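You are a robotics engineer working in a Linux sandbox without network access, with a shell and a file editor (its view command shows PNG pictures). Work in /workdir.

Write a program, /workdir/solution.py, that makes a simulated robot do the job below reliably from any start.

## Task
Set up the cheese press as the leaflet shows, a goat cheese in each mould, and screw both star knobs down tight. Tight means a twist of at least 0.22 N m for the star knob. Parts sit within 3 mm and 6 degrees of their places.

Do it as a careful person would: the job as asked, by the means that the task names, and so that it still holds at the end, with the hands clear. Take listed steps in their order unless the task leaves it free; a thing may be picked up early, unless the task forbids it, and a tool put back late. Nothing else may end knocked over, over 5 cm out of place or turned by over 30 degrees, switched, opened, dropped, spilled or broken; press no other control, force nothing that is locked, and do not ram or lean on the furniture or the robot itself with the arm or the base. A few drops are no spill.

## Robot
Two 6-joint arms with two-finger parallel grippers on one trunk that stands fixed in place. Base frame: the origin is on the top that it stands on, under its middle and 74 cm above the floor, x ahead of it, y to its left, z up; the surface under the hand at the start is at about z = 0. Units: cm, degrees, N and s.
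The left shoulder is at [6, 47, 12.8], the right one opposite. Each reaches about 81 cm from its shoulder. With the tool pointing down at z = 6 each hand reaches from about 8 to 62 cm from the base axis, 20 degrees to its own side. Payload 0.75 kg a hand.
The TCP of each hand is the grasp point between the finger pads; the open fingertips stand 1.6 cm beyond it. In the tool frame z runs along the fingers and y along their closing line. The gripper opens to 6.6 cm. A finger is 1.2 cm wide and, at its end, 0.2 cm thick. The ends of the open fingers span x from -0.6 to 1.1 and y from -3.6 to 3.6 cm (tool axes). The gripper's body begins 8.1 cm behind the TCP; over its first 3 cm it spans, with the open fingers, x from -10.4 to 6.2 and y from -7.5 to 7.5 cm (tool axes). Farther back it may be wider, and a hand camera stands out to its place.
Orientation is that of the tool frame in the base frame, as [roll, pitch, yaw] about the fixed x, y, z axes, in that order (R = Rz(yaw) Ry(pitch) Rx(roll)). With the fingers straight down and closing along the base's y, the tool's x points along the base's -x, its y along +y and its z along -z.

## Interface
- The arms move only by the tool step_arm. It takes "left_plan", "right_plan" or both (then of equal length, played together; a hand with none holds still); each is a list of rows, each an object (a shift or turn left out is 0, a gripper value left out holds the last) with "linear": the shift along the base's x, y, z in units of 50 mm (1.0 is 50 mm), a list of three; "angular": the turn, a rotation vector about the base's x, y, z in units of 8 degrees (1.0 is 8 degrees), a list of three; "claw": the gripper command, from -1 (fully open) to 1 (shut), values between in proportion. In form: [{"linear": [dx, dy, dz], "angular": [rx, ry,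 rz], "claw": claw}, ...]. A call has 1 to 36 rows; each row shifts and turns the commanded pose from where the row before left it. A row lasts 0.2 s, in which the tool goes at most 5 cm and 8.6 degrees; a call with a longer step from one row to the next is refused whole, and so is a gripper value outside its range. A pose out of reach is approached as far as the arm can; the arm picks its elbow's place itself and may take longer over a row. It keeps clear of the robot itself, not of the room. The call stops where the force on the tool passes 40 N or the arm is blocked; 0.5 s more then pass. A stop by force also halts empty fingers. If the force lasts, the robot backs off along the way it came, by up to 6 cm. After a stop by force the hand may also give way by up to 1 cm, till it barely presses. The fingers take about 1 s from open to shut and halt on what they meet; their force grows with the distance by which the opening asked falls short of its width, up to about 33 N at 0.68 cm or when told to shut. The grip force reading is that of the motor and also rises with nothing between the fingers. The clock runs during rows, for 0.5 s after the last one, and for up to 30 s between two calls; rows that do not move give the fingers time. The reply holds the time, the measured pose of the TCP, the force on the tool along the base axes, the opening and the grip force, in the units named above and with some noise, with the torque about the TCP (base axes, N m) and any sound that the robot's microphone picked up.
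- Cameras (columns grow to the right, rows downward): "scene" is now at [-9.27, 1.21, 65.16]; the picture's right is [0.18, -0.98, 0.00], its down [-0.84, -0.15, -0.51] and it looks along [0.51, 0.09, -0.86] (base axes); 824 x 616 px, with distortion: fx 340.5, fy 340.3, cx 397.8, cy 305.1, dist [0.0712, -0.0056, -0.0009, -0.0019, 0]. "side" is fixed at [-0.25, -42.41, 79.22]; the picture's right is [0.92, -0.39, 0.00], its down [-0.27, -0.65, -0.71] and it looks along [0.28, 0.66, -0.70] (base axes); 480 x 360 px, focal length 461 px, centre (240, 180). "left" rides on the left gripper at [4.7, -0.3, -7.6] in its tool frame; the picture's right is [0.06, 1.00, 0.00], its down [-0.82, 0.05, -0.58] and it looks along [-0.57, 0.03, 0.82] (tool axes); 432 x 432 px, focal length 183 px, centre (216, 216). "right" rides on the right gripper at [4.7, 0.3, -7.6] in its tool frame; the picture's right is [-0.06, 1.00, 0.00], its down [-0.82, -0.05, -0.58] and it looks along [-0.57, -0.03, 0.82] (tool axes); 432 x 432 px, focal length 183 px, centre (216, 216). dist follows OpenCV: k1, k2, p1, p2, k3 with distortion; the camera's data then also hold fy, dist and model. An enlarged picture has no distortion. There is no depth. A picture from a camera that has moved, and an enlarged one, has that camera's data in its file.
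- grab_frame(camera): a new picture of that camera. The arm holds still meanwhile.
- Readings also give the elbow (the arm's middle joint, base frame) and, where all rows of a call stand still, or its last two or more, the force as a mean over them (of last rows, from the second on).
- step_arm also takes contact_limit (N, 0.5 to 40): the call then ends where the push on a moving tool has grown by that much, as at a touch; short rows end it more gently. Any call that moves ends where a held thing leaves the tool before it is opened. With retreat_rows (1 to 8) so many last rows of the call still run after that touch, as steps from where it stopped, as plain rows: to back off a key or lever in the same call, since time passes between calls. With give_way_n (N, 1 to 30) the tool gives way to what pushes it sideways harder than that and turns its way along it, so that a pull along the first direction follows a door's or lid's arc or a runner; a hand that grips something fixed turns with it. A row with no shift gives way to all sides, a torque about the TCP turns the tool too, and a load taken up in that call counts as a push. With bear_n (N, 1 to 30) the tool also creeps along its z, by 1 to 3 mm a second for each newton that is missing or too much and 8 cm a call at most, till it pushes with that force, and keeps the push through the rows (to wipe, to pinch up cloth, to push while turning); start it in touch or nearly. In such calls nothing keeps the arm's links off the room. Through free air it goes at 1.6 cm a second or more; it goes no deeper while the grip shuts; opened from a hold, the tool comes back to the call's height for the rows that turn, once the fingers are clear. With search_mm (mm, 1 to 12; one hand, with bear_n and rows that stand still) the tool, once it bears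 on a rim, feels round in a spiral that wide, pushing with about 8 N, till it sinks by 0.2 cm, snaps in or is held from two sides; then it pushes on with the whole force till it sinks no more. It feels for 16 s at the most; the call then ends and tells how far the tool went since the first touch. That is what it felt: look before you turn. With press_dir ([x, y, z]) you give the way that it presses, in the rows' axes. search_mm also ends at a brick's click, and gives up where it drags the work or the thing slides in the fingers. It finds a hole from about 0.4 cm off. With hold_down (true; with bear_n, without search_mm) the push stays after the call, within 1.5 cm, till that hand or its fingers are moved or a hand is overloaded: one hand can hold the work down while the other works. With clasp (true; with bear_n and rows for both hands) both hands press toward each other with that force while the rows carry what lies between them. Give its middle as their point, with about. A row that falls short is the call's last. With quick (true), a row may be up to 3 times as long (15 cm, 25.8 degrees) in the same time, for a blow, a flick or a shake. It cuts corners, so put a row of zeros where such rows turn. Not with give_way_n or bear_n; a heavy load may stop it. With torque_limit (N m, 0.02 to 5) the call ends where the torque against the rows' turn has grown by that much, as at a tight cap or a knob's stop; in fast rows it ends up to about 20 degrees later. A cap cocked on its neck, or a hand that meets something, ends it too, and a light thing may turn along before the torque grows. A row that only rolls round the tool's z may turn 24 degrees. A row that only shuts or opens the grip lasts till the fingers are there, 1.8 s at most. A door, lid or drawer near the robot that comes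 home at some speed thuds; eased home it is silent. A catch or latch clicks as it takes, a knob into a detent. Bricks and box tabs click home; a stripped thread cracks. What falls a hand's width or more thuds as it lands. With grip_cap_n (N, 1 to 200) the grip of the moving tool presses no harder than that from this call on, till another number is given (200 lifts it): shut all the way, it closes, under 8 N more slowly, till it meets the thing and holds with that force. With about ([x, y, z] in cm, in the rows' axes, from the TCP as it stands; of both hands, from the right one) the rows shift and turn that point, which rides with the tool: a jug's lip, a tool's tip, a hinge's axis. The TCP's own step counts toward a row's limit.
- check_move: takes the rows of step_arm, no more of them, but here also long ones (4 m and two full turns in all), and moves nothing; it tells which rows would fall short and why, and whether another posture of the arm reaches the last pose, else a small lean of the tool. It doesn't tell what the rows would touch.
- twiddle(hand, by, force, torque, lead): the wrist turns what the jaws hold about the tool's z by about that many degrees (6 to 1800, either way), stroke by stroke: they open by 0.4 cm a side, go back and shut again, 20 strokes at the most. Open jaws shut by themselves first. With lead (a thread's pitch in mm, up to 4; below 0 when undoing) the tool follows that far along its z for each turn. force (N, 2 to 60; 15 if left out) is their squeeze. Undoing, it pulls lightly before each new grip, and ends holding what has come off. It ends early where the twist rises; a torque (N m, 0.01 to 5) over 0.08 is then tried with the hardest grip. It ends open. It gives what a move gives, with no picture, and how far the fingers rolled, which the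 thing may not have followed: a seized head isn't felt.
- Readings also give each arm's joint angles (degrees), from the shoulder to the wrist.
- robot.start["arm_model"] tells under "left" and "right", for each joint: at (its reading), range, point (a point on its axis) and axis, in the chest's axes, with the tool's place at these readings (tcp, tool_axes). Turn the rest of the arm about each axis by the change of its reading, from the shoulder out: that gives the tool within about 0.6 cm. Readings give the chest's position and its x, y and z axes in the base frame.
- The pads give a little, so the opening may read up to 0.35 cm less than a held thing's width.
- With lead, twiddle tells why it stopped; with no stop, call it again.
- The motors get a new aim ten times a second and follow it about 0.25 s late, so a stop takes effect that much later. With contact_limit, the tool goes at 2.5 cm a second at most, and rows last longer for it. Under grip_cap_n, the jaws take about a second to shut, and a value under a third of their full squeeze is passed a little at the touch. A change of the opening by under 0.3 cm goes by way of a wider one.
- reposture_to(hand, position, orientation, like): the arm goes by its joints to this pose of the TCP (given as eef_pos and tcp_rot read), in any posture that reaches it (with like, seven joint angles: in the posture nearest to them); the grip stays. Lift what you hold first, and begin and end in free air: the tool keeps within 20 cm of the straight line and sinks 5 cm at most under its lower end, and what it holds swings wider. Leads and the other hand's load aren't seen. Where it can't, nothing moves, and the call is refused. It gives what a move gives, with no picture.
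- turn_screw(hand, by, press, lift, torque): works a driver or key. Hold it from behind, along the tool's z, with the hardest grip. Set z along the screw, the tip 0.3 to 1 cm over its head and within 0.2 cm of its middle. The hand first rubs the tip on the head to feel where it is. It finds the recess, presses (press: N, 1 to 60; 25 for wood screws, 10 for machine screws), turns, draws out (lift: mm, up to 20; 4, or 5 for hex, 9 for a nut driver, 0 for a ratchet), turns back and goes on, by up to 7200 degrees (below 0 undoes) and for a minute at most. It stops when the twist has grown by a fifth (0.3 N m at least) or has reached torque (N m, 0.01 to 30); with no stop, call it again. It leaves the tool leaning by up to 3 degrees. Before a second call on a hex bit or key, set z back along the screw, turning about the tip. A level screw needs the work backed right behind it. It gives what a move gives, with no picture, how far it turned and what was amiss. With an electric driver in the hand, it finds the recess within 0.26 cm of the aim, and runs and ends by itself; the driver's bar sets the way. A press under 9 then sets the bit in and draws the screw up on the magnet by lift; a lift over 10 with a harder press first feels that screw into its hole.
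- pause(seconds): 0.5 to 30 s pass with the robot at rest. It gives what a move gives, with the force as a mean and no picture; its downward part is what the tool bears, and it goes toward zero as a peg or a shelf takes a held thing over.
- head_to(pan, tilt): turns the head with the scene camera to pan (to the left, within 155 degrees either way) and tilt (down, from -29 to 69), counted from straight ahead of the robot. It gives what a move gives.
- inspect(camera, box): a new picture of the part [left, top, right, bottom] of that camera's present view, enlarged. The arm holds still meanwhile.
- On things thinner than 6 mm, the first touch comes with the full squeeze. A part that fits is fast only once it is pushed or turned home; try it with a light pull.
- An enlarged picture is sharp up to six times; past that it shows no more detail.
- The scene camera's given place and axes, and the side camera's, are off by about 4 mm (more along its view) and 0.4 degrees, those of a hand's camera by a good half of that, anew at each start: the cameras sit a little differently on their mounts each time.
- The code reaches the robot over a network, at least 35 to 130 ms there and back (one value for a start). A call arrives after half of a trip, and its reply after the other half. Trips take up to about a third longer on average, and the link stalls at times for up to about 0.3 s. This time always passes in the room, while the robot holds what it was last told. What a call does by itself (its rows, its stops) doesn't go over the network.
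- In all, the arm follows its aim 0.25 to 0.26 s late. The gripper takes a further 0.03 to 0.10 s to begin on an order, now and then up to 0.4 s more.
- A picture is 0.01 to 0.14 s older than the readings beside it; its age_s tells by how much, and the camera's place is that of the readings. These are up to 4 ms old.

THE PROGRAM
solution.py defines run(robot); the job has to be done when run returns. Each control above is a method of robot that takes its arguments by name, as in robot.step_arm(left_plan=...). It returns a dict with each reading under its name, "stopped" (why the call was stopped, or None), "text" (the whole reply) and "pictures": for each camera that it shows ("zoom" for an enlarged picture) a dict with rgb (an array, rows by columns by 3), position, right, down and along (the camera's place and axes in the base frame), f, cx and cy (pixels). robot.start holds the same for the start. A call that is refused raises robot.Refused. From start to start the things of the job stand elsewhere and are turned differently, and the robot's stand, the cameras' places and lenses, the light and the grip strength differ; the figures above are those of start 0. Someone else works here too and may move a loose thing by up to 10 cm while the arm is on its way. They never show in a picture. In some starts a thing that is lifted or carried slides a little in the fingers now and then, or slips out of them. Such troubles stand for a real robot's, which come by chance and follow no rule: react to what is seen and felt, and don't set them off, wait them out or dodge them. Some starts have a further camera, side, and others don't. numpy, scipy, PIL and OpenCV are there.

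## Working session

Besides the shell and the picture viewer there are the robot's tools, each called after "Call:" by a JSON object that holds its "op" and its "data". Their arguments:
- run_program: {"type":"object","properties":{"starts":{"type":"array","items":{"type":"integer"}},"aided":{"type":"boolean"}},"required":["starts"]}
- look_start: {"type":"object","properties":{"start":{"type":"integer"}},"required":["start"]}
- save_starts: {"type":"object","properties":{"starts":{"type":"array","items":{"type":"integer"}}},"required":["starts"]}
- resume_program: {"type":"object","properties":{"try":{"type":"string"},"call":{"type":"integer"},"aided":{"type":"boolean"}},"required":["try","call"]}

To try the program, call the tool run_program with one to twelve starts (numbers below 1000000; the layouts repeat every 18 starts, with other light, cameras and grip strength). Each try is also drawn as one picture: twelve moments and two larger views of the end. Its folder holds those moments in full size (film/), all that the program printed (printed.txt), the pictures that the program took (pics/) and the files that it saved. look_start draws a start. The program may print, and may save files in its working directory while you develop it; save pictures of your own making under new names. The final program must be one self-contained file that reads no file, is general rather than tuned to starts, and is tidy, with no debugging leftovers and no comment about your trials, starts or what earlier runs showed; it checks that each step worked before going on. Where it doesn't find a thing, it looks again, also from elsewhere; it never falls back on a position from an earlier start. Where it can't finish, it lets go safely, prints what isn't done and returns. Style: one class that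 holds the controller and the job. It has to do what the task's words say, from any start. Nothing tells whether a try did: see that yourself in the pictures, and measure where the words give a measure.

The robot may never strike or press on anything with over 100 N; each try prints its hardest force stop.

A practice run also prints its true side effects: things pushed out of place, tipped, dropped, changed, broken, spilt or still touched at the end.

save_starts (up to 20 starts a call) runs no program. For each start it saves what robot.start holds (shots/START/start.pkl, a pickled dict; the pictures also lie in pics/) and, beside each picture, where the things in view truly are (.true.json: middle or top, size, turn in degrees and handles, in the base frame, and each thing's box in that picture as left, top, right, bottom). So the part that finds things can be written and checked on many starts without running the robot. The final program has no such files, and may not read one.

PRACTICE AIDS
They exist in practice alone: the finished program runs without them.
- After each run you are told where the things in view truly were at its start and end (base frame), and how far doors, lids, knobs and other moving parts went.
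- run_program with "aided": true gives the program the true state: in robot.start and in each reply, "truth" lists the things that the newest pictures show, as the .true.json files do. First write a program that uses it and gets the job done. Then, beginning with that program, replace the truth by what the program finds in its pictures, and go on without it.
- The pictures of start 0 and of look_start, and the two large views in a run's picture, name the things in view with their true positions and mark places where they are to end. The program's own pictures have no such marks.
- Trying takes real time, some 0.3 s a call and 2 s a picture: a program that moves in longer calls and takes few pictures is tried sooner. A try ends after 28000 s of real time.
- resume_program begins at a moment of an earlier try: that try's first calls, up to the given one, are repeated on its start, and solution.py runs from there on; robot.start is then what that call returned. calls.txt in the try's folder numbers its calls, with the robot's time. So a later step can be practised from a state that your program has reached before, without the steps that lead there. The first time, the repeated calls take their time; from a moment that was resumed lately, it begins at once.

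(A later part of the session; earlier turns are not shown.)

```bash
cd /workdir && cat src/b_arm.py; cat src/z_dev.py
```

```text
# ---------------------------------------------------------------- the arms

JOINTS = [0, 1, 3, 4, 5, 6]
# How far an arm may differ from its readings: the joints' zeros, the sag of three joints, the arm's place and lean,
# and last a shift and turn of the tool that hold only near its present pose.
ARM_SPREAD = np.r_[[2.0, 2.0, 2.5, 3.5, 3.5, 3.5], [0.7, 1.5, 0.7], [0.5, 0.5, 0.4, 0.3, 0.3], [0.17] * 3, [0.35] * 3]


def new_arm(name, model, chest):
    axes = np.array(model['axis'], float)[JOINTS]
    tool = pose(model['tcp'])
    tool[:3, :3] = Rotation.from_matrix(np.array(model['tool_axes']).T).as_matrix()
    points = np.array(model['point'], float)[JOINTS]
    limits = np.array(model['range'], float)[JOINTS] + (3, -3)
    limits[[2, 4], 0] = 26, 18
    return Record(name=name, axes=axes / np.linalg.norm(axes, axis=1, keepdims=True), points=points, chest=pose(chest),
                  tool=tool, at=np.array(model['at'], float)[JOINTS], limits=limits, shoulder=points[1] + chest,
                  wrist=put(inv(tool), points[4]), errors=np.zeros(len(ARM_SPREAD)),
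                  doubt=np.diag(ARM_SPREAD ** 2), seen=tool, lead=np.zeros(6), mount=None, calibrated=False,
                  shut=False, held=None, grip=None)


def chain(arm, q):
    """The tool's pose as it is read at these joint angles, and each joint's axis and place."""
    T, axes, points = arm.chest, [], []
    for axis, point, angle in zip(arm.axes, arm.points, q - arm.at):
        axes.append(T[:3, :3] @ axis)
        points.append(T[:3, :3] @ point + T[:3, 3])
        step = pose(turn=axis * angle)
        step[:3, 3] = point - step[:3, :3] @ point
        T = T @ step
    return T @ arm.tool, np.array(axes), np.array(points)


def loads(arm, q):
    """How heavily the arm's weight bears on each joint."""
    T, axes, points = chain(arm, q)
    levers = np.array([points[0], points[2] + points[4] - points[1], points[4], T[:3, 3], T[:3, 3], points[5]]) - points
    return (levers[:, 0] * axes[:, 1] - levers[:, 1] * axes[:, 0]) / 30


def true_pose(arm, q=None, errors=None):
    """Where the tool truly is, now or at these joint readings."""
    q, e = arm.q if q is None else q, arm.errors if errors is None else errors
    T, _, points = chain(arm, q + e[:6] + loads(arm, q) * (0, e[6], e[7], 0, e[8], 0))
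    return moved(moved(T, np.r_[e[9:14], 0], points[0]), e[14:])


def expect(arm, mount):
    """The pose of a thing that rides on the tool, how it depends on the arm's errors, and its covariance."""
    tool = true_pose(arm)
    fade = np.r_[np.ones(14), np.full(6, 0.95 * np.exp(-norm(gap(arm.seen, tool) / np.repeat((20, 90), 3))))]
    arm.doubt = arm.doubt * np.outer(fade, fade) + np.diag(ARM_SPREAD ** 2 * (1.0001 - fade ** 2))
    arm.errors = arm.errors * fade
    arm.seen, T = tool, true_pose(arm) @ mount
    H = np.stack([gap(T, true_pose(arm, errors=arm.errors + 0.01 * e) @ mount) * 100 for e in np.eye(len(fade))], 1)
    return Record(T=T, H=H, doubt=H @ arm.doubt @ H.T, mount=mount)


def learn(arm, expected, seen, doubt):
    """Updates the arm's errors from the pose in which such a thing was seen, and the covariance that is left."""
    gain = arm.doubt @ expected.H.T @ inv(expected.doubt)
    arm.errors = arm.errors + gain @ gap(expected.T, seen)
    arm.doubt = arm.doubt - gain @ (expected.doubt - doubt) @ gain.T
    arm.seen = seen @ inv(expected.mount)
    for _ in range(2):
        arm.errors[14:] += gap(true_pose(arm), arm.seen)


def joints_for(arm, goal, q, as_read=False):
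    """The joint readings, near q, that bring the tool to the goal; None where it is out of reach."""
    q = np.array(q, float)
    for _ in range(14):
        T, axes, points = chain(arm, q)
        miss = gap(T if as_read else true_pose(arm, q), goal)
        if norm(miss[:3]) < 0.003 and norm(miss[3:]) < 0.015:
            return q
        J = np.c_[np.radians(np.cross(axes, T[:3, 3] - points)), axes].T
        step = np.linalg.solve(J.T @ J + 1e-5 * np.eye(6), J.T @ miss)
        q = q + step * min(1, 30 / np.abs(step).max())
        if not as_read:
            q = np.clip(q, *arm.limits.T)
    return None


def facing_down(place, yaw):
    return pose(place, (0, 0, yaw)) @ pose(turn=(0, 180, 0))


def posture_for(arm, goal):
    """A first guess at the joint angles for a pose with the fingers pointing down."""
    way = put(goal, arm.wrist) - arm.shoulder
    heading = np.degrees(np.arctan2(way[1], way[0]))
    return np.array([heading * arm.axes[0, 2], 10, 80, 0, 90, wrap(yaw_of(goal) - heading - 180) * -arm.axes[0, 2]])


def posture_at(arm, goal):
    """The joint readings for a pose with the fingers pointing more or less down; None where it is out of reach."""
    return joints_for(arm, goal, posture_for(arm, goal))


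def straight_yaw(arm, place):
    """The yaw of a part at this place that the hand faces with its wrist not rolled."""
    way = place - arm.shoulder
    yaw = np.degrees(np.arctan2(way[1], way[0]))
    q = posture_at(arm, facing_down(place + (0, 0, 4), yaw))
    return yaw if q is None else yaw + q[5] * arm.axes[0, 2]


def strain(arm, tool, rise):
    """How awkward a pose is: for the stretch that it takes above it, the wrist's roll and the arm's own turret."""
    wrist = put(tool, arm.wrist) - arm.shoulder
    stretch, roll = norm(wrist + (0, 0, rise)), abs(posture_for(arm, tool)[5])
    tip = norm((tool[:3, 3] - arm.shoulder)[:2])
    room = min(tip - 12.4, 0.63 * tip + 0.37 * norm(wrist[:2]) - 13.7) - 0.07 * min(roll, 60)
    return (max(stretch - 52, 0) / 4) ** 2 + 99 * (stretch > 60) + (roll / 110) ** 4 + 3 * max(1.5 - room, 0) ** 2


def play_of(arm, q):
    """By how much each joint trails its command through friction, and how far the arm's weight takes it beyond."""
    lever = norm((chain(arm, q)[0][:3, 3] - arm.shoulder)[:2])
    return np.array([0.12, 0.017 * lever, 0.4, 0.09, 0.15, 0.07]), loads(arm, q) * (0, 0.5, 0.43, 1.25, 1.15, 0)


def forearm(arm, q):
    """Points along the underside of the forearm."""
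    points = chain(arm, q)[2]
    return (np.linspace(points[4], points[2], 12)[:8, None] + [(-2, 0, -3), (2, 0, -3), (0, -2, -3), (0, 2, -3)]).reshape(-1, 3)


# ---------------------------------------------------------------- the hand and the room that it needs

TIP, PAD_X = 1.55, 0.3
# Cross-sections of a finger in the tool frame: z, least and greatest x, thickness.
FINGER = np.array([(-7.4, -2.3, 2.9, 2.6), (-5.5, -2.3, 2.9, 2.6), (-3.4, -1.2, 2.7, 1.9), (-1.0, -0.7, 1.7, 1.1),
                   (TIP, -0.25, 0.9, 0.22)])


def slab(x0, x1, y, front, back):
    """Points on the front and back of a box in the tool frame."""
    return [(u, v, z) for z, pitch in ((front, 1), (back, 2.5)) for u in np.linspace(x0, x1, int((x1 - x0) / pitch) + 2)
            for v in np.linspace(-y, y, int(2 * y / pitch) + 2)]


BODY = np.array(slab(-3.3, 3.3, 3.9, -7.4, -11) + slab(-2.45, 2.45, 7.4, -7.4, -11) + slab(3.4, 6.3, 0.99, -6.6, -9)
                + slab(-11.2, -3.3, 2.45, -9.3, -15) + slab(-2.9, 2.9, 2.9, -15, -20))


def finger_points(opening, side, z):
    x0, x1, thick = (np.interp(z, FINGER[:, 0], column) for column in FINGER[:, 1:].T)
    return np.vstack([np.c_[x, side * (opening / 2 + y), z] for x in (x0, (x0 + x1) / 2, x1) for y in (0 * thick, thick)])


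def hand_points(opening):
    z = np.linspace(FINGER[0, 0], TIP, 12)
    return np.vstack([BODY, finger_points(opening, -1, z), finger_points(opening, 1, z)])


def mask_hand(view, opening):
    """Marks what the fingers and their rail cover in a view whose world is the tool's frame."""
    rail = np.array([(-6, y, z) for z in (-5.6, -7.3) for y in (-15, 15)])
    cover(view, [rail] + [finger_points(opening, side, FINGER[1:, 0]) for side in (-1, 1)])


def mask_arm(view, arm):
    """Marks what an arm covers."""
    joints, cube = chain(arm, arm.q)[2][[1, 2, 4]], np.array(list(itertools.product((-3, 3), repeat=3)))
    links = [np.vstack([a + cube, b + cube]) for a, b in zip(joints, joints[1:])]
    cover(view, links + [put(true_pose(arm), hand_points(arm.opening))])


def clearances(points, parts):
    """For each solid of the parts and each set of points, how far they are apart. Height above counts threefold."""
    rows = [np.full(len(points), np.inf)]
    for part in parts:
        gaps, tops = beside(part, points)
        room = np.hypot(np.maximum(gaps, 0), 3 * np.maximum(points[..., 2] - tops[:, None, None], 0)).min(2)
        rows.append(room.min(0) if part.kind == 'leaflet' else room)
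    return np.vstack(rows)


def lifts(points, parts, margin):
    """By how much each set of points has to rise to pass over the table and the parts."""
    need = 1.0 - points[..., 2]
    for part in parts:
        gaps, tops = beside(part, points)
        need = np.maximum(need, np.where(gaps < margin, tops[:, None, None] + 1.4 - points[..., 2], 0).max(0))
    return np.maximum(need.max(1), 0)


def arch(heights):
    """The lowest curve without dips that lies over these heights."""
    n = len(heights)
    curve = np.array(heights, float)
    for i in range(n):
        for j in range(i + 2, n):
            curve[i:j + 1] = np.maximum(curve[i:j + 1], np.linspace(heights[i], heights[j], j - i + 1))
    return curve


# For each kind: its width between the pads, and the heights above its foot of the fingertips and of the pinch.
GRIPS = {'plate': (6.2, 0.5, 0.8), 'mould': (5.2, 3.2, 4.1), 'cheese': (4.3, 2.3, 3.0), 'follower': (1.7, 1.9, 2.8),
         'bar': (3.4, 0.25, 0.9), 'collar': (2.8, 0.12, 0.45), 'spring': (1.8, 1.6, 2.4), 'knob': (3.8, 1.0, 1.8)}
SQUEEZE = dict(plate=25, mould=14, cheese=5, follower=20, bar=33, collar=20, spring=14, knob=20)
# The tilt from which a part safely falls upright.
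RIGHTS_FROM = dict(plate=0, mould=22, cheese=25, follower=35, bar=0, collar=40, spring=12, knob=8)


def fingertips(tool, kind):
    """The corners of the fingertips of a hand that is shut on a part."""
    return put(tool, [(x, y * GRIPS[kind][0] / 2, TIP) for x in FINGER[-1, 1:3] for y in (-1, 1)])


def gape_for(kind):
    return min(GRIPS[kind][0] + (0.9 if kind == 'bar' else 1.4), OPEN)


def grip_of(kind, lean, side=0):
    """The tool's pose in the frame of a part that it holds, leaning about the closing line and sideways."""
    _, tips, pinch = GRIPS[kind]
    pad = 0 if kind == 'knob' else PAD_X + 0.4 * (lean > 0)
    T = pose((0, 0, pinch), (side, 0, 0)) @ pose(turn=(0, 180 + lean, 0)) @ pose((-pad, 0, pinch - tips - TIP))
    return shifted(T, (0, 0, tips - fingertips(T, kind)[:, 2].min()))


def waist_grip(kind, lean):
    """A slanting grip across the middle of a round part, with which the hand can stand it up."""
    waist = GRIPS[kind][2] if kind in ('follower', 'knob') else height(kind) / 2
    return pose((0, 0, waist), (0, 180 + lean, 0)) @ pose((-PAD_X, 0, min(GRIPS[kind][0] / 4, 0.9) - TIP))


def grips_for(kind, on_table, lying):
    """The grips that suit a part, each with a cost."""
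    leans = {'knob': (0, -10, -20) if on_table else (0,), 'bar': (0, -8, -16, -24, -32)}.get(kind, (0, -10, -20, -30, 15, 22))
    sides = (0, -5, 5, -9, 9) if kind == 'bar' else (0,)
    grips = [((lean / 15) ** 2 + (side / 10) ** 2, grip_of(kind, lean, side)) for lean in leans for side in sides]
    if lying and on_table and kind not in LONG:
        grips += [(2, waist_grip(kind, way * lean)) for way in (-1, 1) for lean in (42, 50, 58, 66, 78)]
    return grips


def tipped(kind, grip):
    """The pose in which a part is set on the table: on its edge, where the hand would else lean too far."""
    lean = np.degrees(np.arctan2(-grip[0, 2], -grip[2, 2]))
    over = np.clip(lean - np.clip(lean, -32, 32), -RIGHTS_FROM[kind], RIGHTS_FROM[kind])
    part = new_part(kind, pose(turn=(0, -over, 0)))
    return shifted(part.T, (0, 0, -lowest(part)))


def askew(grip):
    """Whether a held part lies off the axis that the wrist rolls about."""
    return norm(grip[:2, 3]) > 0.3 or tilt_of(grip) < 174


# ---- development only
import pickle, glob, os, traceback, time
LOG = open('log.txt', 'w')
_print = print


def print(*a, **k):
    _print(*a, file=LOG, flush=True)


np.set_printoptions(precision=2, suppress=True, linewidth=200)


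class Counter:
    def __init__(self, robot):
        self._r, self.n, self.last, self.start, self.Refused = robot, 0, robot.start, robot.start, robot.Refused
        self.truth = {}

    def __getattr__(self, name):
        f = getattr(self._r, name)

        def call(**kw):
            self.n += 1
            r = f(**kw)
            if 'clock' in r:
                self.last = r
            if name in ('twiddle',) or r.get('stopped') or 'ound' in r.get('text', ''):
                print('     <%d %s: %s>' % (self.n, name, ' | '.join(l for l in r['text'].split('\n') if not l.startswith(('left_', 'right_', 'chest', 'head', 'clock', 'left j', 'right j')))))
            if r.get('truth'):
                self.truth = r['truth']
            return r
        return call


def _log(self, *a):
    print('%4d %4.0f' % (self.robot.n, self.robot.last['clock']), *a, flush=True)


def _draw(self, views, parts):
    os.makedirs('ov', exist_ok=True)
    ims = []
    for view in views:
        im = np.clip((view.rgb / 255) ** 0.8 * 255, 0, 255).astype(np.uint8)
        im[view.free == 0] = im[view.free == 0] * 0.75
        for p in parts:
            l = outline(view, p, parts)
            if len(l.P):
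                off, cl = nearest_edges(view, p.kind, l, 2)
                for (u, v), o, c in zip(l.uv, off, cl):
                    cv2.circle(im, (int(u * 16), int(v * 16)), 10, (0, 255, 0) if c > 0 and abs(o) < .9 else (255, 0, 255), -1, cv2.LINE_AA, 4)
        ims.append(im)
    k = 0
    while os.path.exists('ov/%04d_%d.jpg' % (self.robot.n, k)):
        k += 1
    cv2.imwrite('ov/%04d_%d.jpg' % (self.robot.n, k), np.hstack(ims)[..., ::-1], [1, 90])
    pickle.dump(dict(views=[dict(T=v.T, f=v.f, centre=v.centre) for v in views], parts=[(p.kind, p.T, p.state) for p in parts], clock=self.robot.last['clock'], truth=self.robot.truth,
                     arms=[dict(vars(a)) for a in self.arms]), open('ov/%04d_%d.pkl' % (self.robot.n, k), 'wb'))


def _key(r):
    return '%.1f_%.2f_%.2f' % (r['clock'], r['left_eef_pos'][0], r['right_eef_pos'][0])


def _checkpoint(self, tag):
    self.note(self.robot.pause(seconds=0.5))
    os.makedirs('ck', exist_ok=True)
    pickle.dump((self.robot.n, self.robot.last['clock'], self.robot.last['left_eef_pos'] + self.robot.last['right_eef_pos'], {k: v for k, v in vars(self).items() if k not in ('robot', 'head')}, self.head and (self.head.T, self.head.f, self.head.centre, self.head.free.shape)), open('ck/%04d.pkl' % self.robot.n, 'wb'))
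    self.log('======== checkpoint', tag)
    if tag == STOP_AT:
        raise SystemExit


def _record(self, arm, *a):
    with open('plays.pkl', 'ab') as f:
        pickle.dump((self.robot.n, arm.name, *a, arm.q, play_of(arm, arm.q), arm.held and arm.held.kind, self.robot.last[arm.name + '_contact_force']), f)


def _trouble(self, way):
    pass


CheesePress.record, CheesePress.trouble = _record, _trouble
CheesePress.log, CheesePress.draw, CheesePress.checkpoint = _log, _draw, _checkpoint


def run(robot):
    robot = Counter(robot)
    job = CheesePress(robot)
    try:
        if robot.start['clock'] > 0:
            here = np.array(robot.start['left_eef_pos'] + robot.start['right_eef_pos'])
            cks = [pickle.load(open(f, 'rb')) for f in sorted(glob.glob('/workdir/runs/*/ck/*.pkl'))]
            n, _, _, state, head = min((c for c in cks if len(c) == 5), key=lambda c: abs(c[1] - robot.start['clock']) * .1 + np.abs(here - c[2]).sum())
            vars(job).update(state)
            job.head = Record(T=head[0], f=head[1], centre=head[2], free=np.ones(head[3], np.uint8))
            robot.n = n
            job.note(robot.start)
        job.work()
    except SystemExit:
        pass
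    except Exception:
        print(traceback.format_exc())
    print('END', robot.n, robot.last['clock'])
```

```bash
cd /workdir && cat src/a2_find.py; cat t41.py; cat t32.py; cat t40.py; cat ovs.py
```

```text
# ---------------------------------------------------------------- finding parts anywhere on the table

CELL = 0.25
TABLE = np.stack(np.meshgrid(np.arange(0, 64, CELL), np.arange(-38, 62, CELL), [0], indexing='ij'), -1)[:, :, 0]
# Colours against the table's, in log units: brightness, red over green, yellow over blue.
HUE_AXES = np.float32([(1 / 6, 1 / 6, 1 / 6), (1, -1, 0), (0.5, 0.5, -1)])
HUES = {'table': (0, 0, 0), 'wood': (-0.12, 0.16, 0.24), 'teal': (-0.15, -0.5, -0.43), 'grey': (-0.33, -0.07, -0.15),
        'cream': (0.18, -0.05, 0.05), 'yellow': (-0.1, 0.11, 0.55), 'red': (-0.33, 0.54, 0.16),
        'blue': (-0.18, -0.29, -0.49)}
# For each kind, in the order of search: its colour, and the height at which that fills its footprint.
LOOKS = {'base': ('wood', BASE_TOP), 'plate': ('teal', 1), 'bar': ('wood', 1.2), 'board': ('blue', 1),
         'mould': ('grey', 5.6), 'cheese': ('cream', 3.8), 'follower': ('yellow', 0.75), 'spring': ('red', 1.8),
         'knob': ('grey', 1.9), 'collar': ('grey', 0.5)}
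# The colours that a pale part may also show, with the light on its side.
PALE = {'mould': ('cream', 'table'), 'cheese': ('table',)}
# The tilts in which a lost part of each kind is looked for.
TILTS = {'mould': (0, 22, 45, 68, 90, 115, 180), 'cheese': (0, 22, 45, 68, 90), 'follower': (0, 25, 50, 85, 113, 150),
         'spring': (0, 35, 65, 90), 'collar': (0, 25, 55, 90), 'knob': (0, 25, 50, 90, 150, 180)}


def beside(part, points):
    """For each solid of a part and each point, the level distance between them, and the solids' tops."""
    gaps, tops = [], []
    for s in SHAPES[part.kind]:
        if not s.solid:
            continue
        corners = put(part.T, rims(s))
        tops.append(corners[:, 2].max())
        if s.r and abs(part.T[2, 2]) > 0.999:
            gaps.append(np.linalg.norm(points[..., :2] - corners[:, :2].mean(0), axis=-1) - s.r)
            continue
        x, y = part.T[:2, 2 if s.r else 0]
        axes = np.array([(x, -y), (y, x)]) / np.hypot(x, y)
        Q, corners = points[..., :2] @ axes, corners[:, :2] @ axes
        gaps.append(np.linalg.norm(Q - np.clip(Q, corners.min(0), corners.max(0)), axis=-1))
    return np.array(gaps), np.array(tops)


def part_points(kind):
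    return np.vstack([rims(s)[::1 if s.half else 3] * (k, k, 1) for s in SHAPES[kind] if s.solid for k in (0.5, 1)])


def lowest(part):
    return put(part.T, part_points(part.kind))[:, 2].min()


def overlaps(a, b):
    """Whether two parts would fill the same space."""
    for p, q in ((a, b), (b, a)):
        points = put(p.T, rims(SHAPES[p.kind][0]) * (0.8, 0.8, 1))
        gaps, tops = beside(q, points)
        if ((gaps < 0.01) & (tops[:, None] > points[:, 2].min() + 0.3)).any() and lowest(q) < points[:, 2].max() - 0.3:
            return True
    return False


def stand(part, others):
    """Sets a part on the board where it is over it, else on the table."""
    raised = any(o.kind == 'board' and beside(o, part.T[:3, 3])[0][0] < 0.01 for o in others)
    part.T[2, 3] = raised * height('board')


def silhouette(view, clouds, grow=0):
    """The pixels that lie between the points of any of these clouds."""
    inside = np.zeros_like(view.free)
    for points in clouds:
        points = points[(points - view.T[:3, 3]) @ view.T[:3, 2] > 1]
        if len(points):
            hull = cv2.convexHull(np.clip(project(view, points), -9000, 9000).astype(np.int32))
            cv2.fillConvexPoly(inside, hull, 1)
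            cv2.polylines(inside, [hull], True, 1, 1 + 2 * int(grow))
    return inside > 0


def clouds_of(parts):
    return [put(p.T, rims(s)) for p in parts for s in SHAPES[p.kind] if s.solid]


def cover(view, clouds):
    """Marks what lies between the points of each cloud as hidden."""
    view.free[silhouette(view, clouds, 1 + view.f / 160)] = 0


def read_colours(view, known):
    """Notes how likely each pixel of a view is to show each colour; the bare table is the measure."""
    hues = cv2.resize(view.log, None, fx=0.5, fy=0.5, interpolation=cv2.INTER_AREA) @ HUE_AXES.T
    pixels = project(view, TABLE[::3, ::3])
    shown = in_view(view, pixels, 0) & (sample(np.float32(silhouette(view, clouds_of(known), 3)), pixels) == 0)
    if shown.sum() > 100:
        hues -= np.median(sample(hues, pixels / 2)[shown], 0)
        seen = sample(hues, pixels / 2)[shown]
        bare = (np.abs(seen) < (0.2, 0.05, 0.06)).all(1)
        a, b, c = np.linalg.lstsq(np.c_[pixels[shown] / 2, np.ones(len(seen))][bare], seen[bare, 0], rcond=None)[0]
        v, u = np.indices(hues.shape[:2])
        hues[..., 0] -= a * u + b * v + c
    votes = {name: 1 / (((hues - np.float32(hue)) ** 2).sum(2) + 0.002) ** 2 for name, hue in HUES.items()}
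    total = sum(votes.values())
    view.colours = {name: vote / total for name, vote in votes.items()}


def colour_map(view, *names):
    return cv2.resize(sum(view.colours[name] for name in names), view.free.shape[::-1])


def stencil(kind, yaw):
    """Weights that sum a map over the kind's footprint, less a band around it."""
    solid = SHAPES[kind][0]
    n = int(np.abs(solid.rim).max() * 1.1 / CELL) + 6
    grid = np.stack(np.meshgrid(*[np.arange(-n, n + 1) * CELL] * 2, indexing='ij'), -1) @ pose(turn=(0, 0, yaw))[:2, :2]
    outside = (np.abs(grid) - solid.half).max(2) if solid.half else np.linalg.norm(grid, axis=2) - solid.r
    inner, band = outside < -0.1, (outside > 0.3) & (outside < 1.1)
    return np.float32(inner / inner.sum() - 0.7 * band / band.sum())


def candidates(views, maps, kind, foot):
    """The likeliest places for upright parts of this kind, with how well the views' maps fit there."""
    share, count = np.zeros((2,) + TABLE.shape[:2], np.float32)
    for view, likeness in zip(views, maps):
        pixels = project(view, TABLE + (0, 0, foot + LOOKS[kind][1]))
        shown = in_view(view, pixels, 0)
        share += shown * sample(likeness, pixels)
        count += shown
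    share /= np.maximum(count, 1)
    yaws = np.arange(0, 180, 4) if SHAPES[kind][0].half else [0]
    sums = np.stack([cv2.filter2D(share, -1, stencil(kind, yaw), borderType=cv2.BORDER_CONSTANT) for yaw in yaws])
    best = sums.max(0)
    for _ in range(3 if len(yaws) > 1 else 14):
        cell = np.unravel_index(best.argmax(), best.shape)
        if best[cell] < 0.12:
            return
        yield new_part(kind, pose(TABLE[cell] + (0, 0, foot), (0, 0, yaws[sums[:, cell[0], cell[1]].argmax()]))), best[cell]
        best[np.linalg.norm(TABLE - TABLE[cell], axis=2) < 2.5] = 0


def find_parts(views, wanted, known, least=0.6):
    """Up to the wanted number of each kind that stand on the table or the board, apart from the known parts."""
    found = []
    for view in views:
        read_colours(view, known)
    for kind in filter(wanted.get, LOOKS):
        around, tried = known + found, []
        maps = [colour_map(view, LOOKS[kind][0]) for view in views]
        feet = (height('board'), 0) if kind == 'cheese' else (0,)
        for part, colour in (pair for foot in feet for pair in candidates(views, maps, kind, foot)):
            sure = [p for merit, p in tried if merit > 0.78]
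            if len(sure) >= wanted[kind]:
                break
            if any(overlaps(part, other) for other in around + sure):
                continue
            for _ in feet:
                stand(part, around)
                match = settle_on(views, part, around + [part], 0.9, 4)
            if match > 0.4 and not any(overlaps(part, other) for other in around + sure):
                fit(views, [(part, on_table(kind, 0.3))], around + [part], reaches=(4, 2.5))
                tried.append((0.6 * part.score + 0.25 * match + 0.15 * colour, part))
        for merit, part in sorted(tried, key=lambda pair: -pair[0]):
            room = sum(p.kind == kind for p in found) < wanted[kind] and not any(overlaps(part, p) for p in found)
            if room and merit > least - 0.15 * (kind == 'board'):
                found.append(part)
    return found


def find_leaflet(views):
    """The sheet that leans behind the parts."""
    sheet = new_part('sheet', pose((53, 14, 0), (0, -62, 0)))
    sheet.T = search(views, [sheet], [], (8, 12, 0, 0, 0, 3), sheet.T[:3, 3], 6000, 5)[0] @ sheet.T
    fit(views, [(sheet, spread((0.5, 0.5, 0), (0, 2, 1)))], reaches=(7, 5, 3))
    return sheet


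def odd_colour(view, kind, known):
    """How likely each pixel is to show the kind's colour where no known part of that colour is."""
    colour = LOOKS[kind][0]
    return colour_map(view, colour) * ~silhouette(view, clouds_of(p for p in known if LOOKS[p.kind][0] == colour), 3)


def clues(view, kind, known):
    """The pixels around which the view has the kind's colour, or edges, that the known parts don't account for."""
    edges = np.hypot(*(cv2.Sobel(view.log, -1, *way) / 8 for way in ((1, 0), (0, 1)))).max(2)
    alike = [p for p in known if LOOKS[p.kind][0] in (LOOKS[kind][0], *PALE.get(kind, ()))]
    colour = odd_colour(view, kind, known)
    if kind in PALE:
        colour += colour_map(view, *PALE[kind]) * silhouette(view, clouds_of(known)) * ~silhouette(view, clouds_of(alike), 3)
    edges = 3 * np.clip(edges / 0.02 - 0.5, 0, 1) * ~silhouette(view, clouds_of(known), 4)
    size = SHAPES[kind][0].r * view.f / (1.15 * view.T[2, 3])
    shown, pixels = view.free * silhouette(view, [TABLE[::8, ::8].reshape(-1, 3)]), []
    for clue in (colour, colour + edges):
        clue = cv2.GaussianBlur(np.float32(clue * shown), (0, 0), 0.7 * size)
        for _ in range(3):
            for u, v in pixels:
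                cv2.circle(clue, (int(u), int(v)), int(1.3 * size), 0, -1)
            if clue.max() > 0.15:
                pixels.append(np.array(np.unravel_index(clue.argmax(), clue.shape)[::-1]))
    return pixels


def feet_at(view, pixel, kind, known):
    """The heights of the surfaces on which a part that is seen at this pixel may lie."""
    levels = np.arange(0, 13, 0.4)
    places = np.array([on_level(view, pixel, z + height(kind) / 2) for z in levels])
    under = [np.where(gaps < 1, tops[:, None], 0) for gaps, tops in (beside(p, places) for p in known)]
    under = np.vstack([0 * levels] + under)
    near = np.abs(under - levels) < 0.3
    feet = []
    for z in np.unique(under[near]):
        if not feet or z > feet[-1] + 1.5:
            feet.append(z)
    return feet


def guesses(view, kind, known):
    """Poses in which a lost part may lie, each with the reach of a search around it."""
    if kind in LONG:
        colour = odd_colour(view, kind, known)
        for foot in (0.5, 2.8, 5.6, 11):
            for part, _ in candidates([view], [colour], kind, foot):
                for tilt in itertools.product((-20, 0, 20), (-14, -7, 0, 7, 14), [0]):
                    yield part.T @ pose(turn=tilt), (1.5, 1.5, 0, 0, 0, 4)
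        return
    for pixel in clues(view, kind, known):
        for foot, tilt in itertools.product(feet_at(view, pixel, kind, known), TILTS[kind]):
            for way in np.linspace(0, 360, int(15 * np.sin(np.radians(tilt))) + 1, endpoint=False):
                part = new_part(kind, pose(turn=(0, 0, way)) @ pose(turn=(0, tilt, 0)))
                middle = middle_of(part)
                yield shifted(part.T, on_level(view, pixel, foot + middle[2] - lowest(part)) - middle), (1.6, 1.6, 0, 0, 0, 0)


def find_stray(views, kind, known, more=()):
    """The best sighting of a part that may lie anywhere and in any way, also at the further poses given, and its merit."""
    best = None, 0
    for view in views:
        read_colours(view, known)
        colour, tried = colour_map(view, LOOKS[kind][0], *PALE.get(kind, ())), []
        for T, reach in [(T, (0.3, 0.3, 0, 0, 0, 0)) for T in more] + list(guesses(view, kind, known)):
            part = new_part(kind, T, 'stray')
            around = [p for p in known if beside(p, T[:3, 3])[0].min() < 14] + [part]
            motion, match = search([view], [part], around, reach, middle_of(part), 250)
            part.T = motion @ T
            tried.append((match, part, around))
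        for match, part, around in sorted(tried, key=lambda trial: -trial[0])[:16]:
            fit_freely([view], part, around, 0.4)
            face = silhouette(view, clouds_of([part])) & (view.free > 0)
            merit = 0.6 * part.score + 0.15 * match + 0.25 * min(2 * colour[face].sum() / max(face.sum(), 1), 1)
            if merit > best[1] and lowest(part) > -1:
                best = part, merit
    return best
from t39 import *
SHAPES['knob']=[disc(1.75, 1.35, 2.22, lobe=0.19, bevel=0.1, creases=False), disc(0.8, 0, 1.3, weight=0.0)]
for s in (18,19,21,22,23,24,26,27,28,32):
    run=f'018_start{s}'; L=open(f'runs/{run}/log.txt').read().split('\n')
    for i,l in enumerate(L):
        if 'knob on the rod' in l:
            roll=L[i+1]; name=roll.split()[3]; dz=[float(x) for x in re.search(r'\[(.*?)\]',roll).group(1).split()]
            lk=[m for m in L[:i] if ' look ' in m][-1]; n=int(lk.split()[0])
            low=[m for m in L[:i] if ' lower ' in m][-1]; low=np.array([float(x) for x in re.search(r'\[(.*?)\]',low).group(1).split()])
            vs,ps,a=hv(run,n,1 if os.path.exists(f"runs/{run}/ov/{n:04d}_1.pkl") else 0,name); base=[p for p in ps if p.kind=='base'][0]
            eye=vs[0].T[:3,3]
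            rod=min(put(base.T,[(k*13.5,0,0) for k in(-1,1)]),key=lambda r:norm((r-eye)[:2]))
            top=max([p for p in ps if p.kind=='collar' and norm((p.T[:3,3]-rod)[:2])<1],key=lambda p:p.T[2,3])
            tool=vs[0].T@inv(a['mount']); R=tool[:3,:3]
            held=new_part('knob',tool@inv(a['grip']))
            for v in vs: cover(v,clouds_of([held]))
            stored=top.T[:3,3]-rod
            # collar alone, in the camera as fitted
            c=new_part('collar',top.T); fit(vs[1:],[(c,spread((.3,.3,0),0))],[p for p in ps if p is not top]+[c],reaches=(6,4,3,2))
            c2=new_part('collar',top.T); fit(vs[1:],[(c2,spread(.3,0))],[p for p in ps if p is not top]+[c2],reaches=(6,4,3,2))
            f=lambda d:(R.T@np.r_[d[:2],0])[:2]
            print(s,name[0],'OK ' if dz[2]<-.06 else 'NO ','stored',f(stored),'seen',f(c.T[:3,3]-rod),'%.2f'%c.score,'free',f(c2.T[:3,3]-rod),'%.2f'%(c2.T[2,3]-top.T[2,3]),'ctl',f(low),'ecc',inv(a['grip'])[:3,3],'tilt %.1f'%(180-tilt_of(a['grip'])),'wander',f(np.array(dz)))
from dbg import *
from rp import *
from mont import mont
import sys,time
WANTED = dict(base=1, plate=1, bar=1, board=1, mould=3, cheese=3, follower=3, spring=2, knob=2, collar=4)
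def load(run,n,k=0):
    o=ov(run,n,k); P=pics(run); vs=[]
    while n not in P: n-=1
    for j,d in enumerate(o['views']):
        v=new_view(pic(P[n-len(o['views'])+1+j])); v.T=d['T']; vs.append(v)
    return vs,[new_part(k,T,st) for k,T,st in o['parts']],o
def surveys(run): return [int(l.split()[0]) for l in open(f'runs/{run}/log.txt') if ' survey ' in l]
def hide_sheet(vs,sh):
    for v in vs: cover(v,[put(sh.T,[(x,y,0) for x in (0,30) for y in (-21,21)])])
if __name__=='__main__':
    ims=[]
    for s in (0,1,2,3,4,5,6,7,9,10,11,12):
        run=f'015_start{s}'; n=surveys(run)[0]; P=pics(run)
        vs=[new_view(pic(P[n-1+j])) for j in range(2)]
        t=time.time(); sh=find_leaflet(vs); t1=time.time()-t
        ims.append(overlay(vs[0],[sh])[:250]); hide_sheet(vs,sh)
        ps=find_parts(vs,WANTED,[],0.45)
        old=[new_part(k,T) for k,T,_ in ov(run,n)['parts']]
        print(s,sh.T[:3,3],round(tilt_of(sh.T),1),round(yaw_of(sh.T),1),round(sh.score,2),'%.1f %.1f'%(t1,time.time()-t),len(ps),len(old),[(p.kind,p.T[:2,3]) for p in ps if min(norm(p.T[:3,3]-o.T[:3,3])+9*(o.kind!=p.kind) for o in old)>1],'min %.2f'%min(p.score for p in ps))
    mont(ims,3,'pics/a.png',w=550)
import sys,pickle,numpy as np
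exec(''.join(open('/workdir/src/'+f).read() for f in ('a_vision.py','a2_find.py','b_arm.py','c_job.py')))
np.set_printoptions(precision=2,suppress=True,linewidth=200)
def job(run,n):
    c=pickle.load(open(f'runs/{run}/ck/{n:04d}.pkl','rb'))
    j=CheesePress.__new__(CheesePress); vars(j).update(c[3]); j.log=lambda *a:print(*a); return j
def why(j,kind,every=False):
    part=[p for p in j.parts if p.kind==kind and p.state=='stray'][0]
    print(part.T[:3,3],yaw_of(part.T),tilt_of(part.T),'base',j.slots[0].part.T[:3,3],yaw_of(j.slots[0].part.T))
    for arm in j.arms:
        for cost,grip in grips_for(kind,True,tilt_of(part.T)>15):
            c,F=j.stance(arm,kind,part.T,grip,(0,height(kind)/2+4),part)
            out=[]
            for a in range(0,360,SYMMETRY.get(kind,90)):
                tool=part.T@pose(turn=(0,0,a))@grip
                pts=put(tool,hand_points(gape_for(kind)))[None]
                worst=min((clearances(pts,[p]).min(),p.kind) for p in j.obstacles(part))
                out.append('%d: strain %.1f room %.2f %s low %.2f tilt %.0f side %.2f'%(a,strain(arm,tool,5),*worst,pts[...,2].min(),tilt_of(tool),tool[2,1]))
            print(arm.name,grip[:3,2],'%.1f'%c,' | '.join(out[:2]))
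if __name__=='__main__':
    why(job('018_start29',58),'plate'); why(job('018_start25',65),'plate')
import sys,cv2
from mont import mont
ims=[];lab=[]
for a in sys.argv[3:]:
    s,n,*k=a.split(':'); im=cv2.imread(f'runs/{sys.argv[1]}_start{s}/ov/{int(n):04d}_{k[0] if k else 0}.jpg')[...,::-1]
    w=432 if im.shape[0]==432 else 824
    for j in range(0,im.shape[1],w):
        if len(k)<2 or int(k[1])==j//w: ims.append(im[:,j:j+w]); lab.append(a)
c=int(sys.argv[2]); mont(ims,c,'pics/a.png',labels=lab,w=1728//c)
```

```bash
cd /workdir; cat exp2.py; cat t39.py; python3 t41.py
```

```text
def experiment(self):
    self.slots = [self.slots[0]] + self.slots[-2:]
    self.find_press()
    right = min(self.slots[1:], key=lambda s: seat_of(s)[1, 3]); left = max(self.slots[1:], key=lambda s: seat_of(s)[1, 3])
    self.slots = [self.slots[0], right]
    fine = True
    for _ in range(7):
        fine = self.attempt(self.advance, not fine)


def trials(self, arm, slot):
    import random
    seat = seat_of(slot)
    def foot():
        return (true_pose(arm) @ inv(arm.grip))[:3, 3] - seat[:3, 3]
    def rollby(by):
        axis = chain(arm, arm.q + arm.lead - play_of(arm, arm.q)[1])[1][5]
        by = -np.sign(axis[2]) * by
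        n = int(abs(by) / 15) + 1
        return self.step(arm, [{'angular': (axis * by / n / 8).tolist()}] * n, torque_limit=0.3)
    offers = [(0, 0), (0, 0.22), (0.2, 0.22), (-0.2, 0.22), (0, 0.45), (0.3, 0), (-0.3, 0), (0, -0.15), (0, 0)]
    self.rise(arm, 1)
    yaw = straight_yaw(arm, seat[:3, 3]) + 120
    for k, offer in enumerate(offers):
        def at(z):
            return pose(seat[:3, 3] + (0, 0, z), (0, 0, yaw)) @ pose((-offer[0], offer[1], 0))
        if k == 0:
            self.steer(arm, at(3.3) @ arm.grip, 0.12)
            self.look(arm, aim=put(seat, (0, 0, 1.5)))
        self.steer(arm, at(0.45) @ arm.grip, 0.07)
        R = true_pose(arm)[:3, :3]
        f = lambda d: np.r_[(R.T @ np.r_[d[:2], 0])[:2], d[2]]
        p0, t0 = foot(), self.robot.last['clock']
        opts = dict(bear_n=(3, 6)[k % 2], search_mm=(4, 4, 6, 6)[k % 4])
        r = self.note(self.robot.step_arm(**{arm.name + '_plan': [{}] * 2}, **opts))
        p1 = foot()
        text = ' | '.join(l for l in r['text'].split('\n') if not l.startswith(('left_', 'right_', 'chest', 'head', 'clock', 'left j', 'right j')))
        self.log('TRIAL', opts, 'at', f(p0), 'to', f(p1), '%.0f s' % (r['clock'] - t0), r[arm.name + '_contact_force'], text)
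        self.look_in_hand(arm, middle_of(arm.held))
        if k < len(offers) - 1:
            self.rise(arm, 1.2)
            self.log('  rose', f(foot() - p1), self.robot.last[arm.name + '_contact_force'])
    for by in (40, 100, 140):
        rollby(by)
        self.log('TRIAL roll', f(foot() - p1), self.robot.last[arm.name + '_contact_force'])
    self.set_gape(arm, 5.2)
    arm.held = None
    self.rise(arm, 3)
    self.hand_views(arm, seat[:3, 3])
    raise SystemExit


CheesePress.work, CheesePress.start_thread = experiment, trials
from t32 import *
import re
def hv(run,n,k,name):
    vs,ps,o=load(run,n,k); a=[a for a in o['arms'] if a['name']==name][0]
    for v in vs:
        T=v.T; v.T=a['mount']; mask_hand(v,a['opening']); v.T=T
    return vs,ps,a
if __name__=='__main__':
  rows=[]
  for s in (18,19,21,23,26,28):
    run=f'018_start{s}'; L=open(f'runs/{run}/log.txt').read().split('\n'); turns={}
    for i,l in enumerate(L):
        if 'MISHAP a knob' in l: break
        m=re.search(r'roll (\w+) by (-?\d+)',l)
        if m and (int(m.group(2))>0)==(m.group(1)=='right') and abs(int(m.group(2)))>200: turns[m.group(1)]=turns.get(m.group(1),0)+abs(int(m.group(2)))/360
        if ' look ' in l and '*kno' in l and 'roll' in L[i-1]:
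            n=int(l.split()[0]); name=l.split()[3]
            vs,ps,a=hv(run,n,0,name); knob=ps[-1]; marks=ps[:-1]; base=[p for p in ps if p.kind=='base'][0]
            rod=min(put(base.T,[(k*13.5,0,0) for k in(-1,1)]),key=lambda r:norm((r-knob.T[:3,3])[:2]))
            cols=[p for p in marks if p.kind in('collar','spring') and norm((p.T[:3,3]-rod)[:2])<1]
            for p in cols: p.T=pose((*rod[:2],p.T[2,3]))
            T0=vs[0].T
            fit(vs,[(p,on_table(p.kind,.03 if p.kind!='base' else 0)) for p in marks],ps,spread(.3,.3),(4,3,2,2))
            fit(vs,[(knob,spread(.5,(0,0,3)))],ps,reaches=(5,4,3,2))
            d=(rod-vs[0].T[:3,3])[:2]; d/=norm(d); off=(knob.T[:3,3]-rod)[:2]
            rows.append((name=='left',turns.get(name,0),off@d,off@(-d[1],d[0]),knob.T[2,3]-(18.6-.125*turns.get(name,0)),vs[0].T[2,3]-T0[2,3],knob.score,vs[0].T[2,3]-knob.T[2,3],norm((rod-vs[0].T[:3,3])[:2])))
            print(s,n,np.array(rows[-1]))
  R=np.array(rows)
  for k in(0,1): print(np.median(R[R[:,0]==k],0),R[R[:,0]==k].std(0))
18 r OK  stored [-0.01  0.03] seen [0.08 0.01] 0.64 free [0.07 0.01] 0.21 ctl [0.01 0.03] ecc [ 0.15 -0.01  2.56] tilt 0.5 wander [0.02 0.04]
18 l OK  stored [-0.08  0.01] seen [-0.04  0.01] 0.72 free [-0.05  0.01] -0.04 ctl [0.08 0.  ] ecc [ 0.1  -0.01  2.42] tilt 1.3 wander [-0.01  0.05]
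19 r OK  stored [-0.1  -0.05] seen [-0.09 -0.05] 0.72 free [-0.09 -0.05] 0.03 ctl [-0.1  -0.02] ecc [ 0.11 -0.05  2.7 ] tilt 0.9 wander [-0.15  0.12]
19 l OK  stored [-0.04 -0.02] seen [-0.04 -0.03] 0.75 free [-0.03 -0.03] 0.06 ctl [0.04 0.01] ecc [0.15 0.01 2.23] tilt 0.2 wander [-0.05  0.13]
21 r OK  stored [ 0.   -0.06] seen [ 0.   -0.06] 0.81 free [ 0.01 -0.06] 0.03 ctl [0.06 0.07] ecc [ 0.08 -0.01  2.37] tilt 0.4 wander [-0.01 -0.03]
21 l OK  stored [-0.06 -0.01] seen [-0.06 -0.02] 0.92 free [-0.01 -0.03] 0.24 ctl [-0.01 -0.15] ecc [ 0.01 -0.    2.26] tilt 0.2 wander [0.12 0.15]
22 r NO  stored [-0.1   0.07] seen [-0.09  0.07] 0.64 free [-0.07  0.07] 0.08 ctl [-0.09 -0.  ] ecc [ 0.03 -0.02  2.68] tilt 0.1 wander [-0.01 -0.17]
23 r OK  stored [-0.13 -0.03] seen [-0.12 -0.04] 0.74 free [-0.11 -0.04] 0.10 ctl [-0.03 -0.02] ecc [ 0.2  -0.01  2.75] tilt 0.3 wander [0.02 0.05]
23 l OK  stored [-0.09 -0.02] seen [-0.09 -0.02] 0.72 free [-0.07 -0.02] 0.06 ctl [-0.01  0.03] ecc [0.08 0.01 2.09] tilt 0.0 wander [-0.02  0.02]
24 r NO  stored [-0.18  0.05] seen [-0.19  0.05] 0.65 free [-0.18  0.05] 0.05 ctl [0.04 0.06] ecc [ 0.3  -0.02  2.55] tilt 0.8 wander [ 0.01 -0.33]
26 r OK  stored [-0.07 -0.02] seen [-0.06 -0.02] 0.74 free [-0.03 -0.02] 0.14 ctl [ 0.05 -0.04] ecc [-0.05 -0.02  2.42] tilt 0.4 wander [-0.05 -0.05]
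26 l OK  stored [-0.09  0.04] seen [-0.08  0.04] 0.73 free [-0.07  0.04] 0.04 ctl [0.02 0.02] ecc [-0.   -0.01  2.19] tilt 0.3 wander [-0.03 -0.04]
27 r NO  stored [-0.   -0.03] seen [-0.   -0.03] 0.54 free [ 0.01 -0.03] 0.05 ctl [ 0.01 -0.06] ecc [ 0.22 -0.02  2.48] tilt 0.4 wander [-0.32 -0.07]
27 r NO  stored [-0.03 -0.01] seen [-0.03 -0.01] 0.60 free [ 0.   -0.01] 0.12 ctl [-0.07 -0.05] ecc [-0.01 -0.02  2.44] tilt 0.2 wander [-0.25  0.15]
27 r NO  stored [-0.05 -0.04] seen [-0.05 -0.04] 0.54 free [-0.02 -0.04] 0.14 ctl [0.01 0.03] ecc [ 0.17 -0.02  2.2 ] tilt 0.5 wander [-0.11 -0.01]
28 r OK  stored [-0.11  0.03] seen [-0.1   0.03] 0.70 free [-0.1   0.03] 0.01 ctl [-0.02  0.01] ecc [ 0.02 -0.02  2.25] tilt 0.5 wander [-0.01 -0.04]
28 l OK  stored [-0.13 -0.04] seen [-0.14 -0.05] 0.58 free [-0.14 -0.06] 0.35 ctl [ 0.02 -0.03] ecc [0.19 0.02 2.33] tilt 0.3 wander [0.02 0.06]
32 r NO  stored [-0.1   0.03] seen [-0.1   0.03] 0.65 free [-0.07  0.04] 0.13 ctl [-0.05 -0.05] ecc [-0.12 -0.01  2.61] tilt 0.6 wander [0.03 0.21]
```

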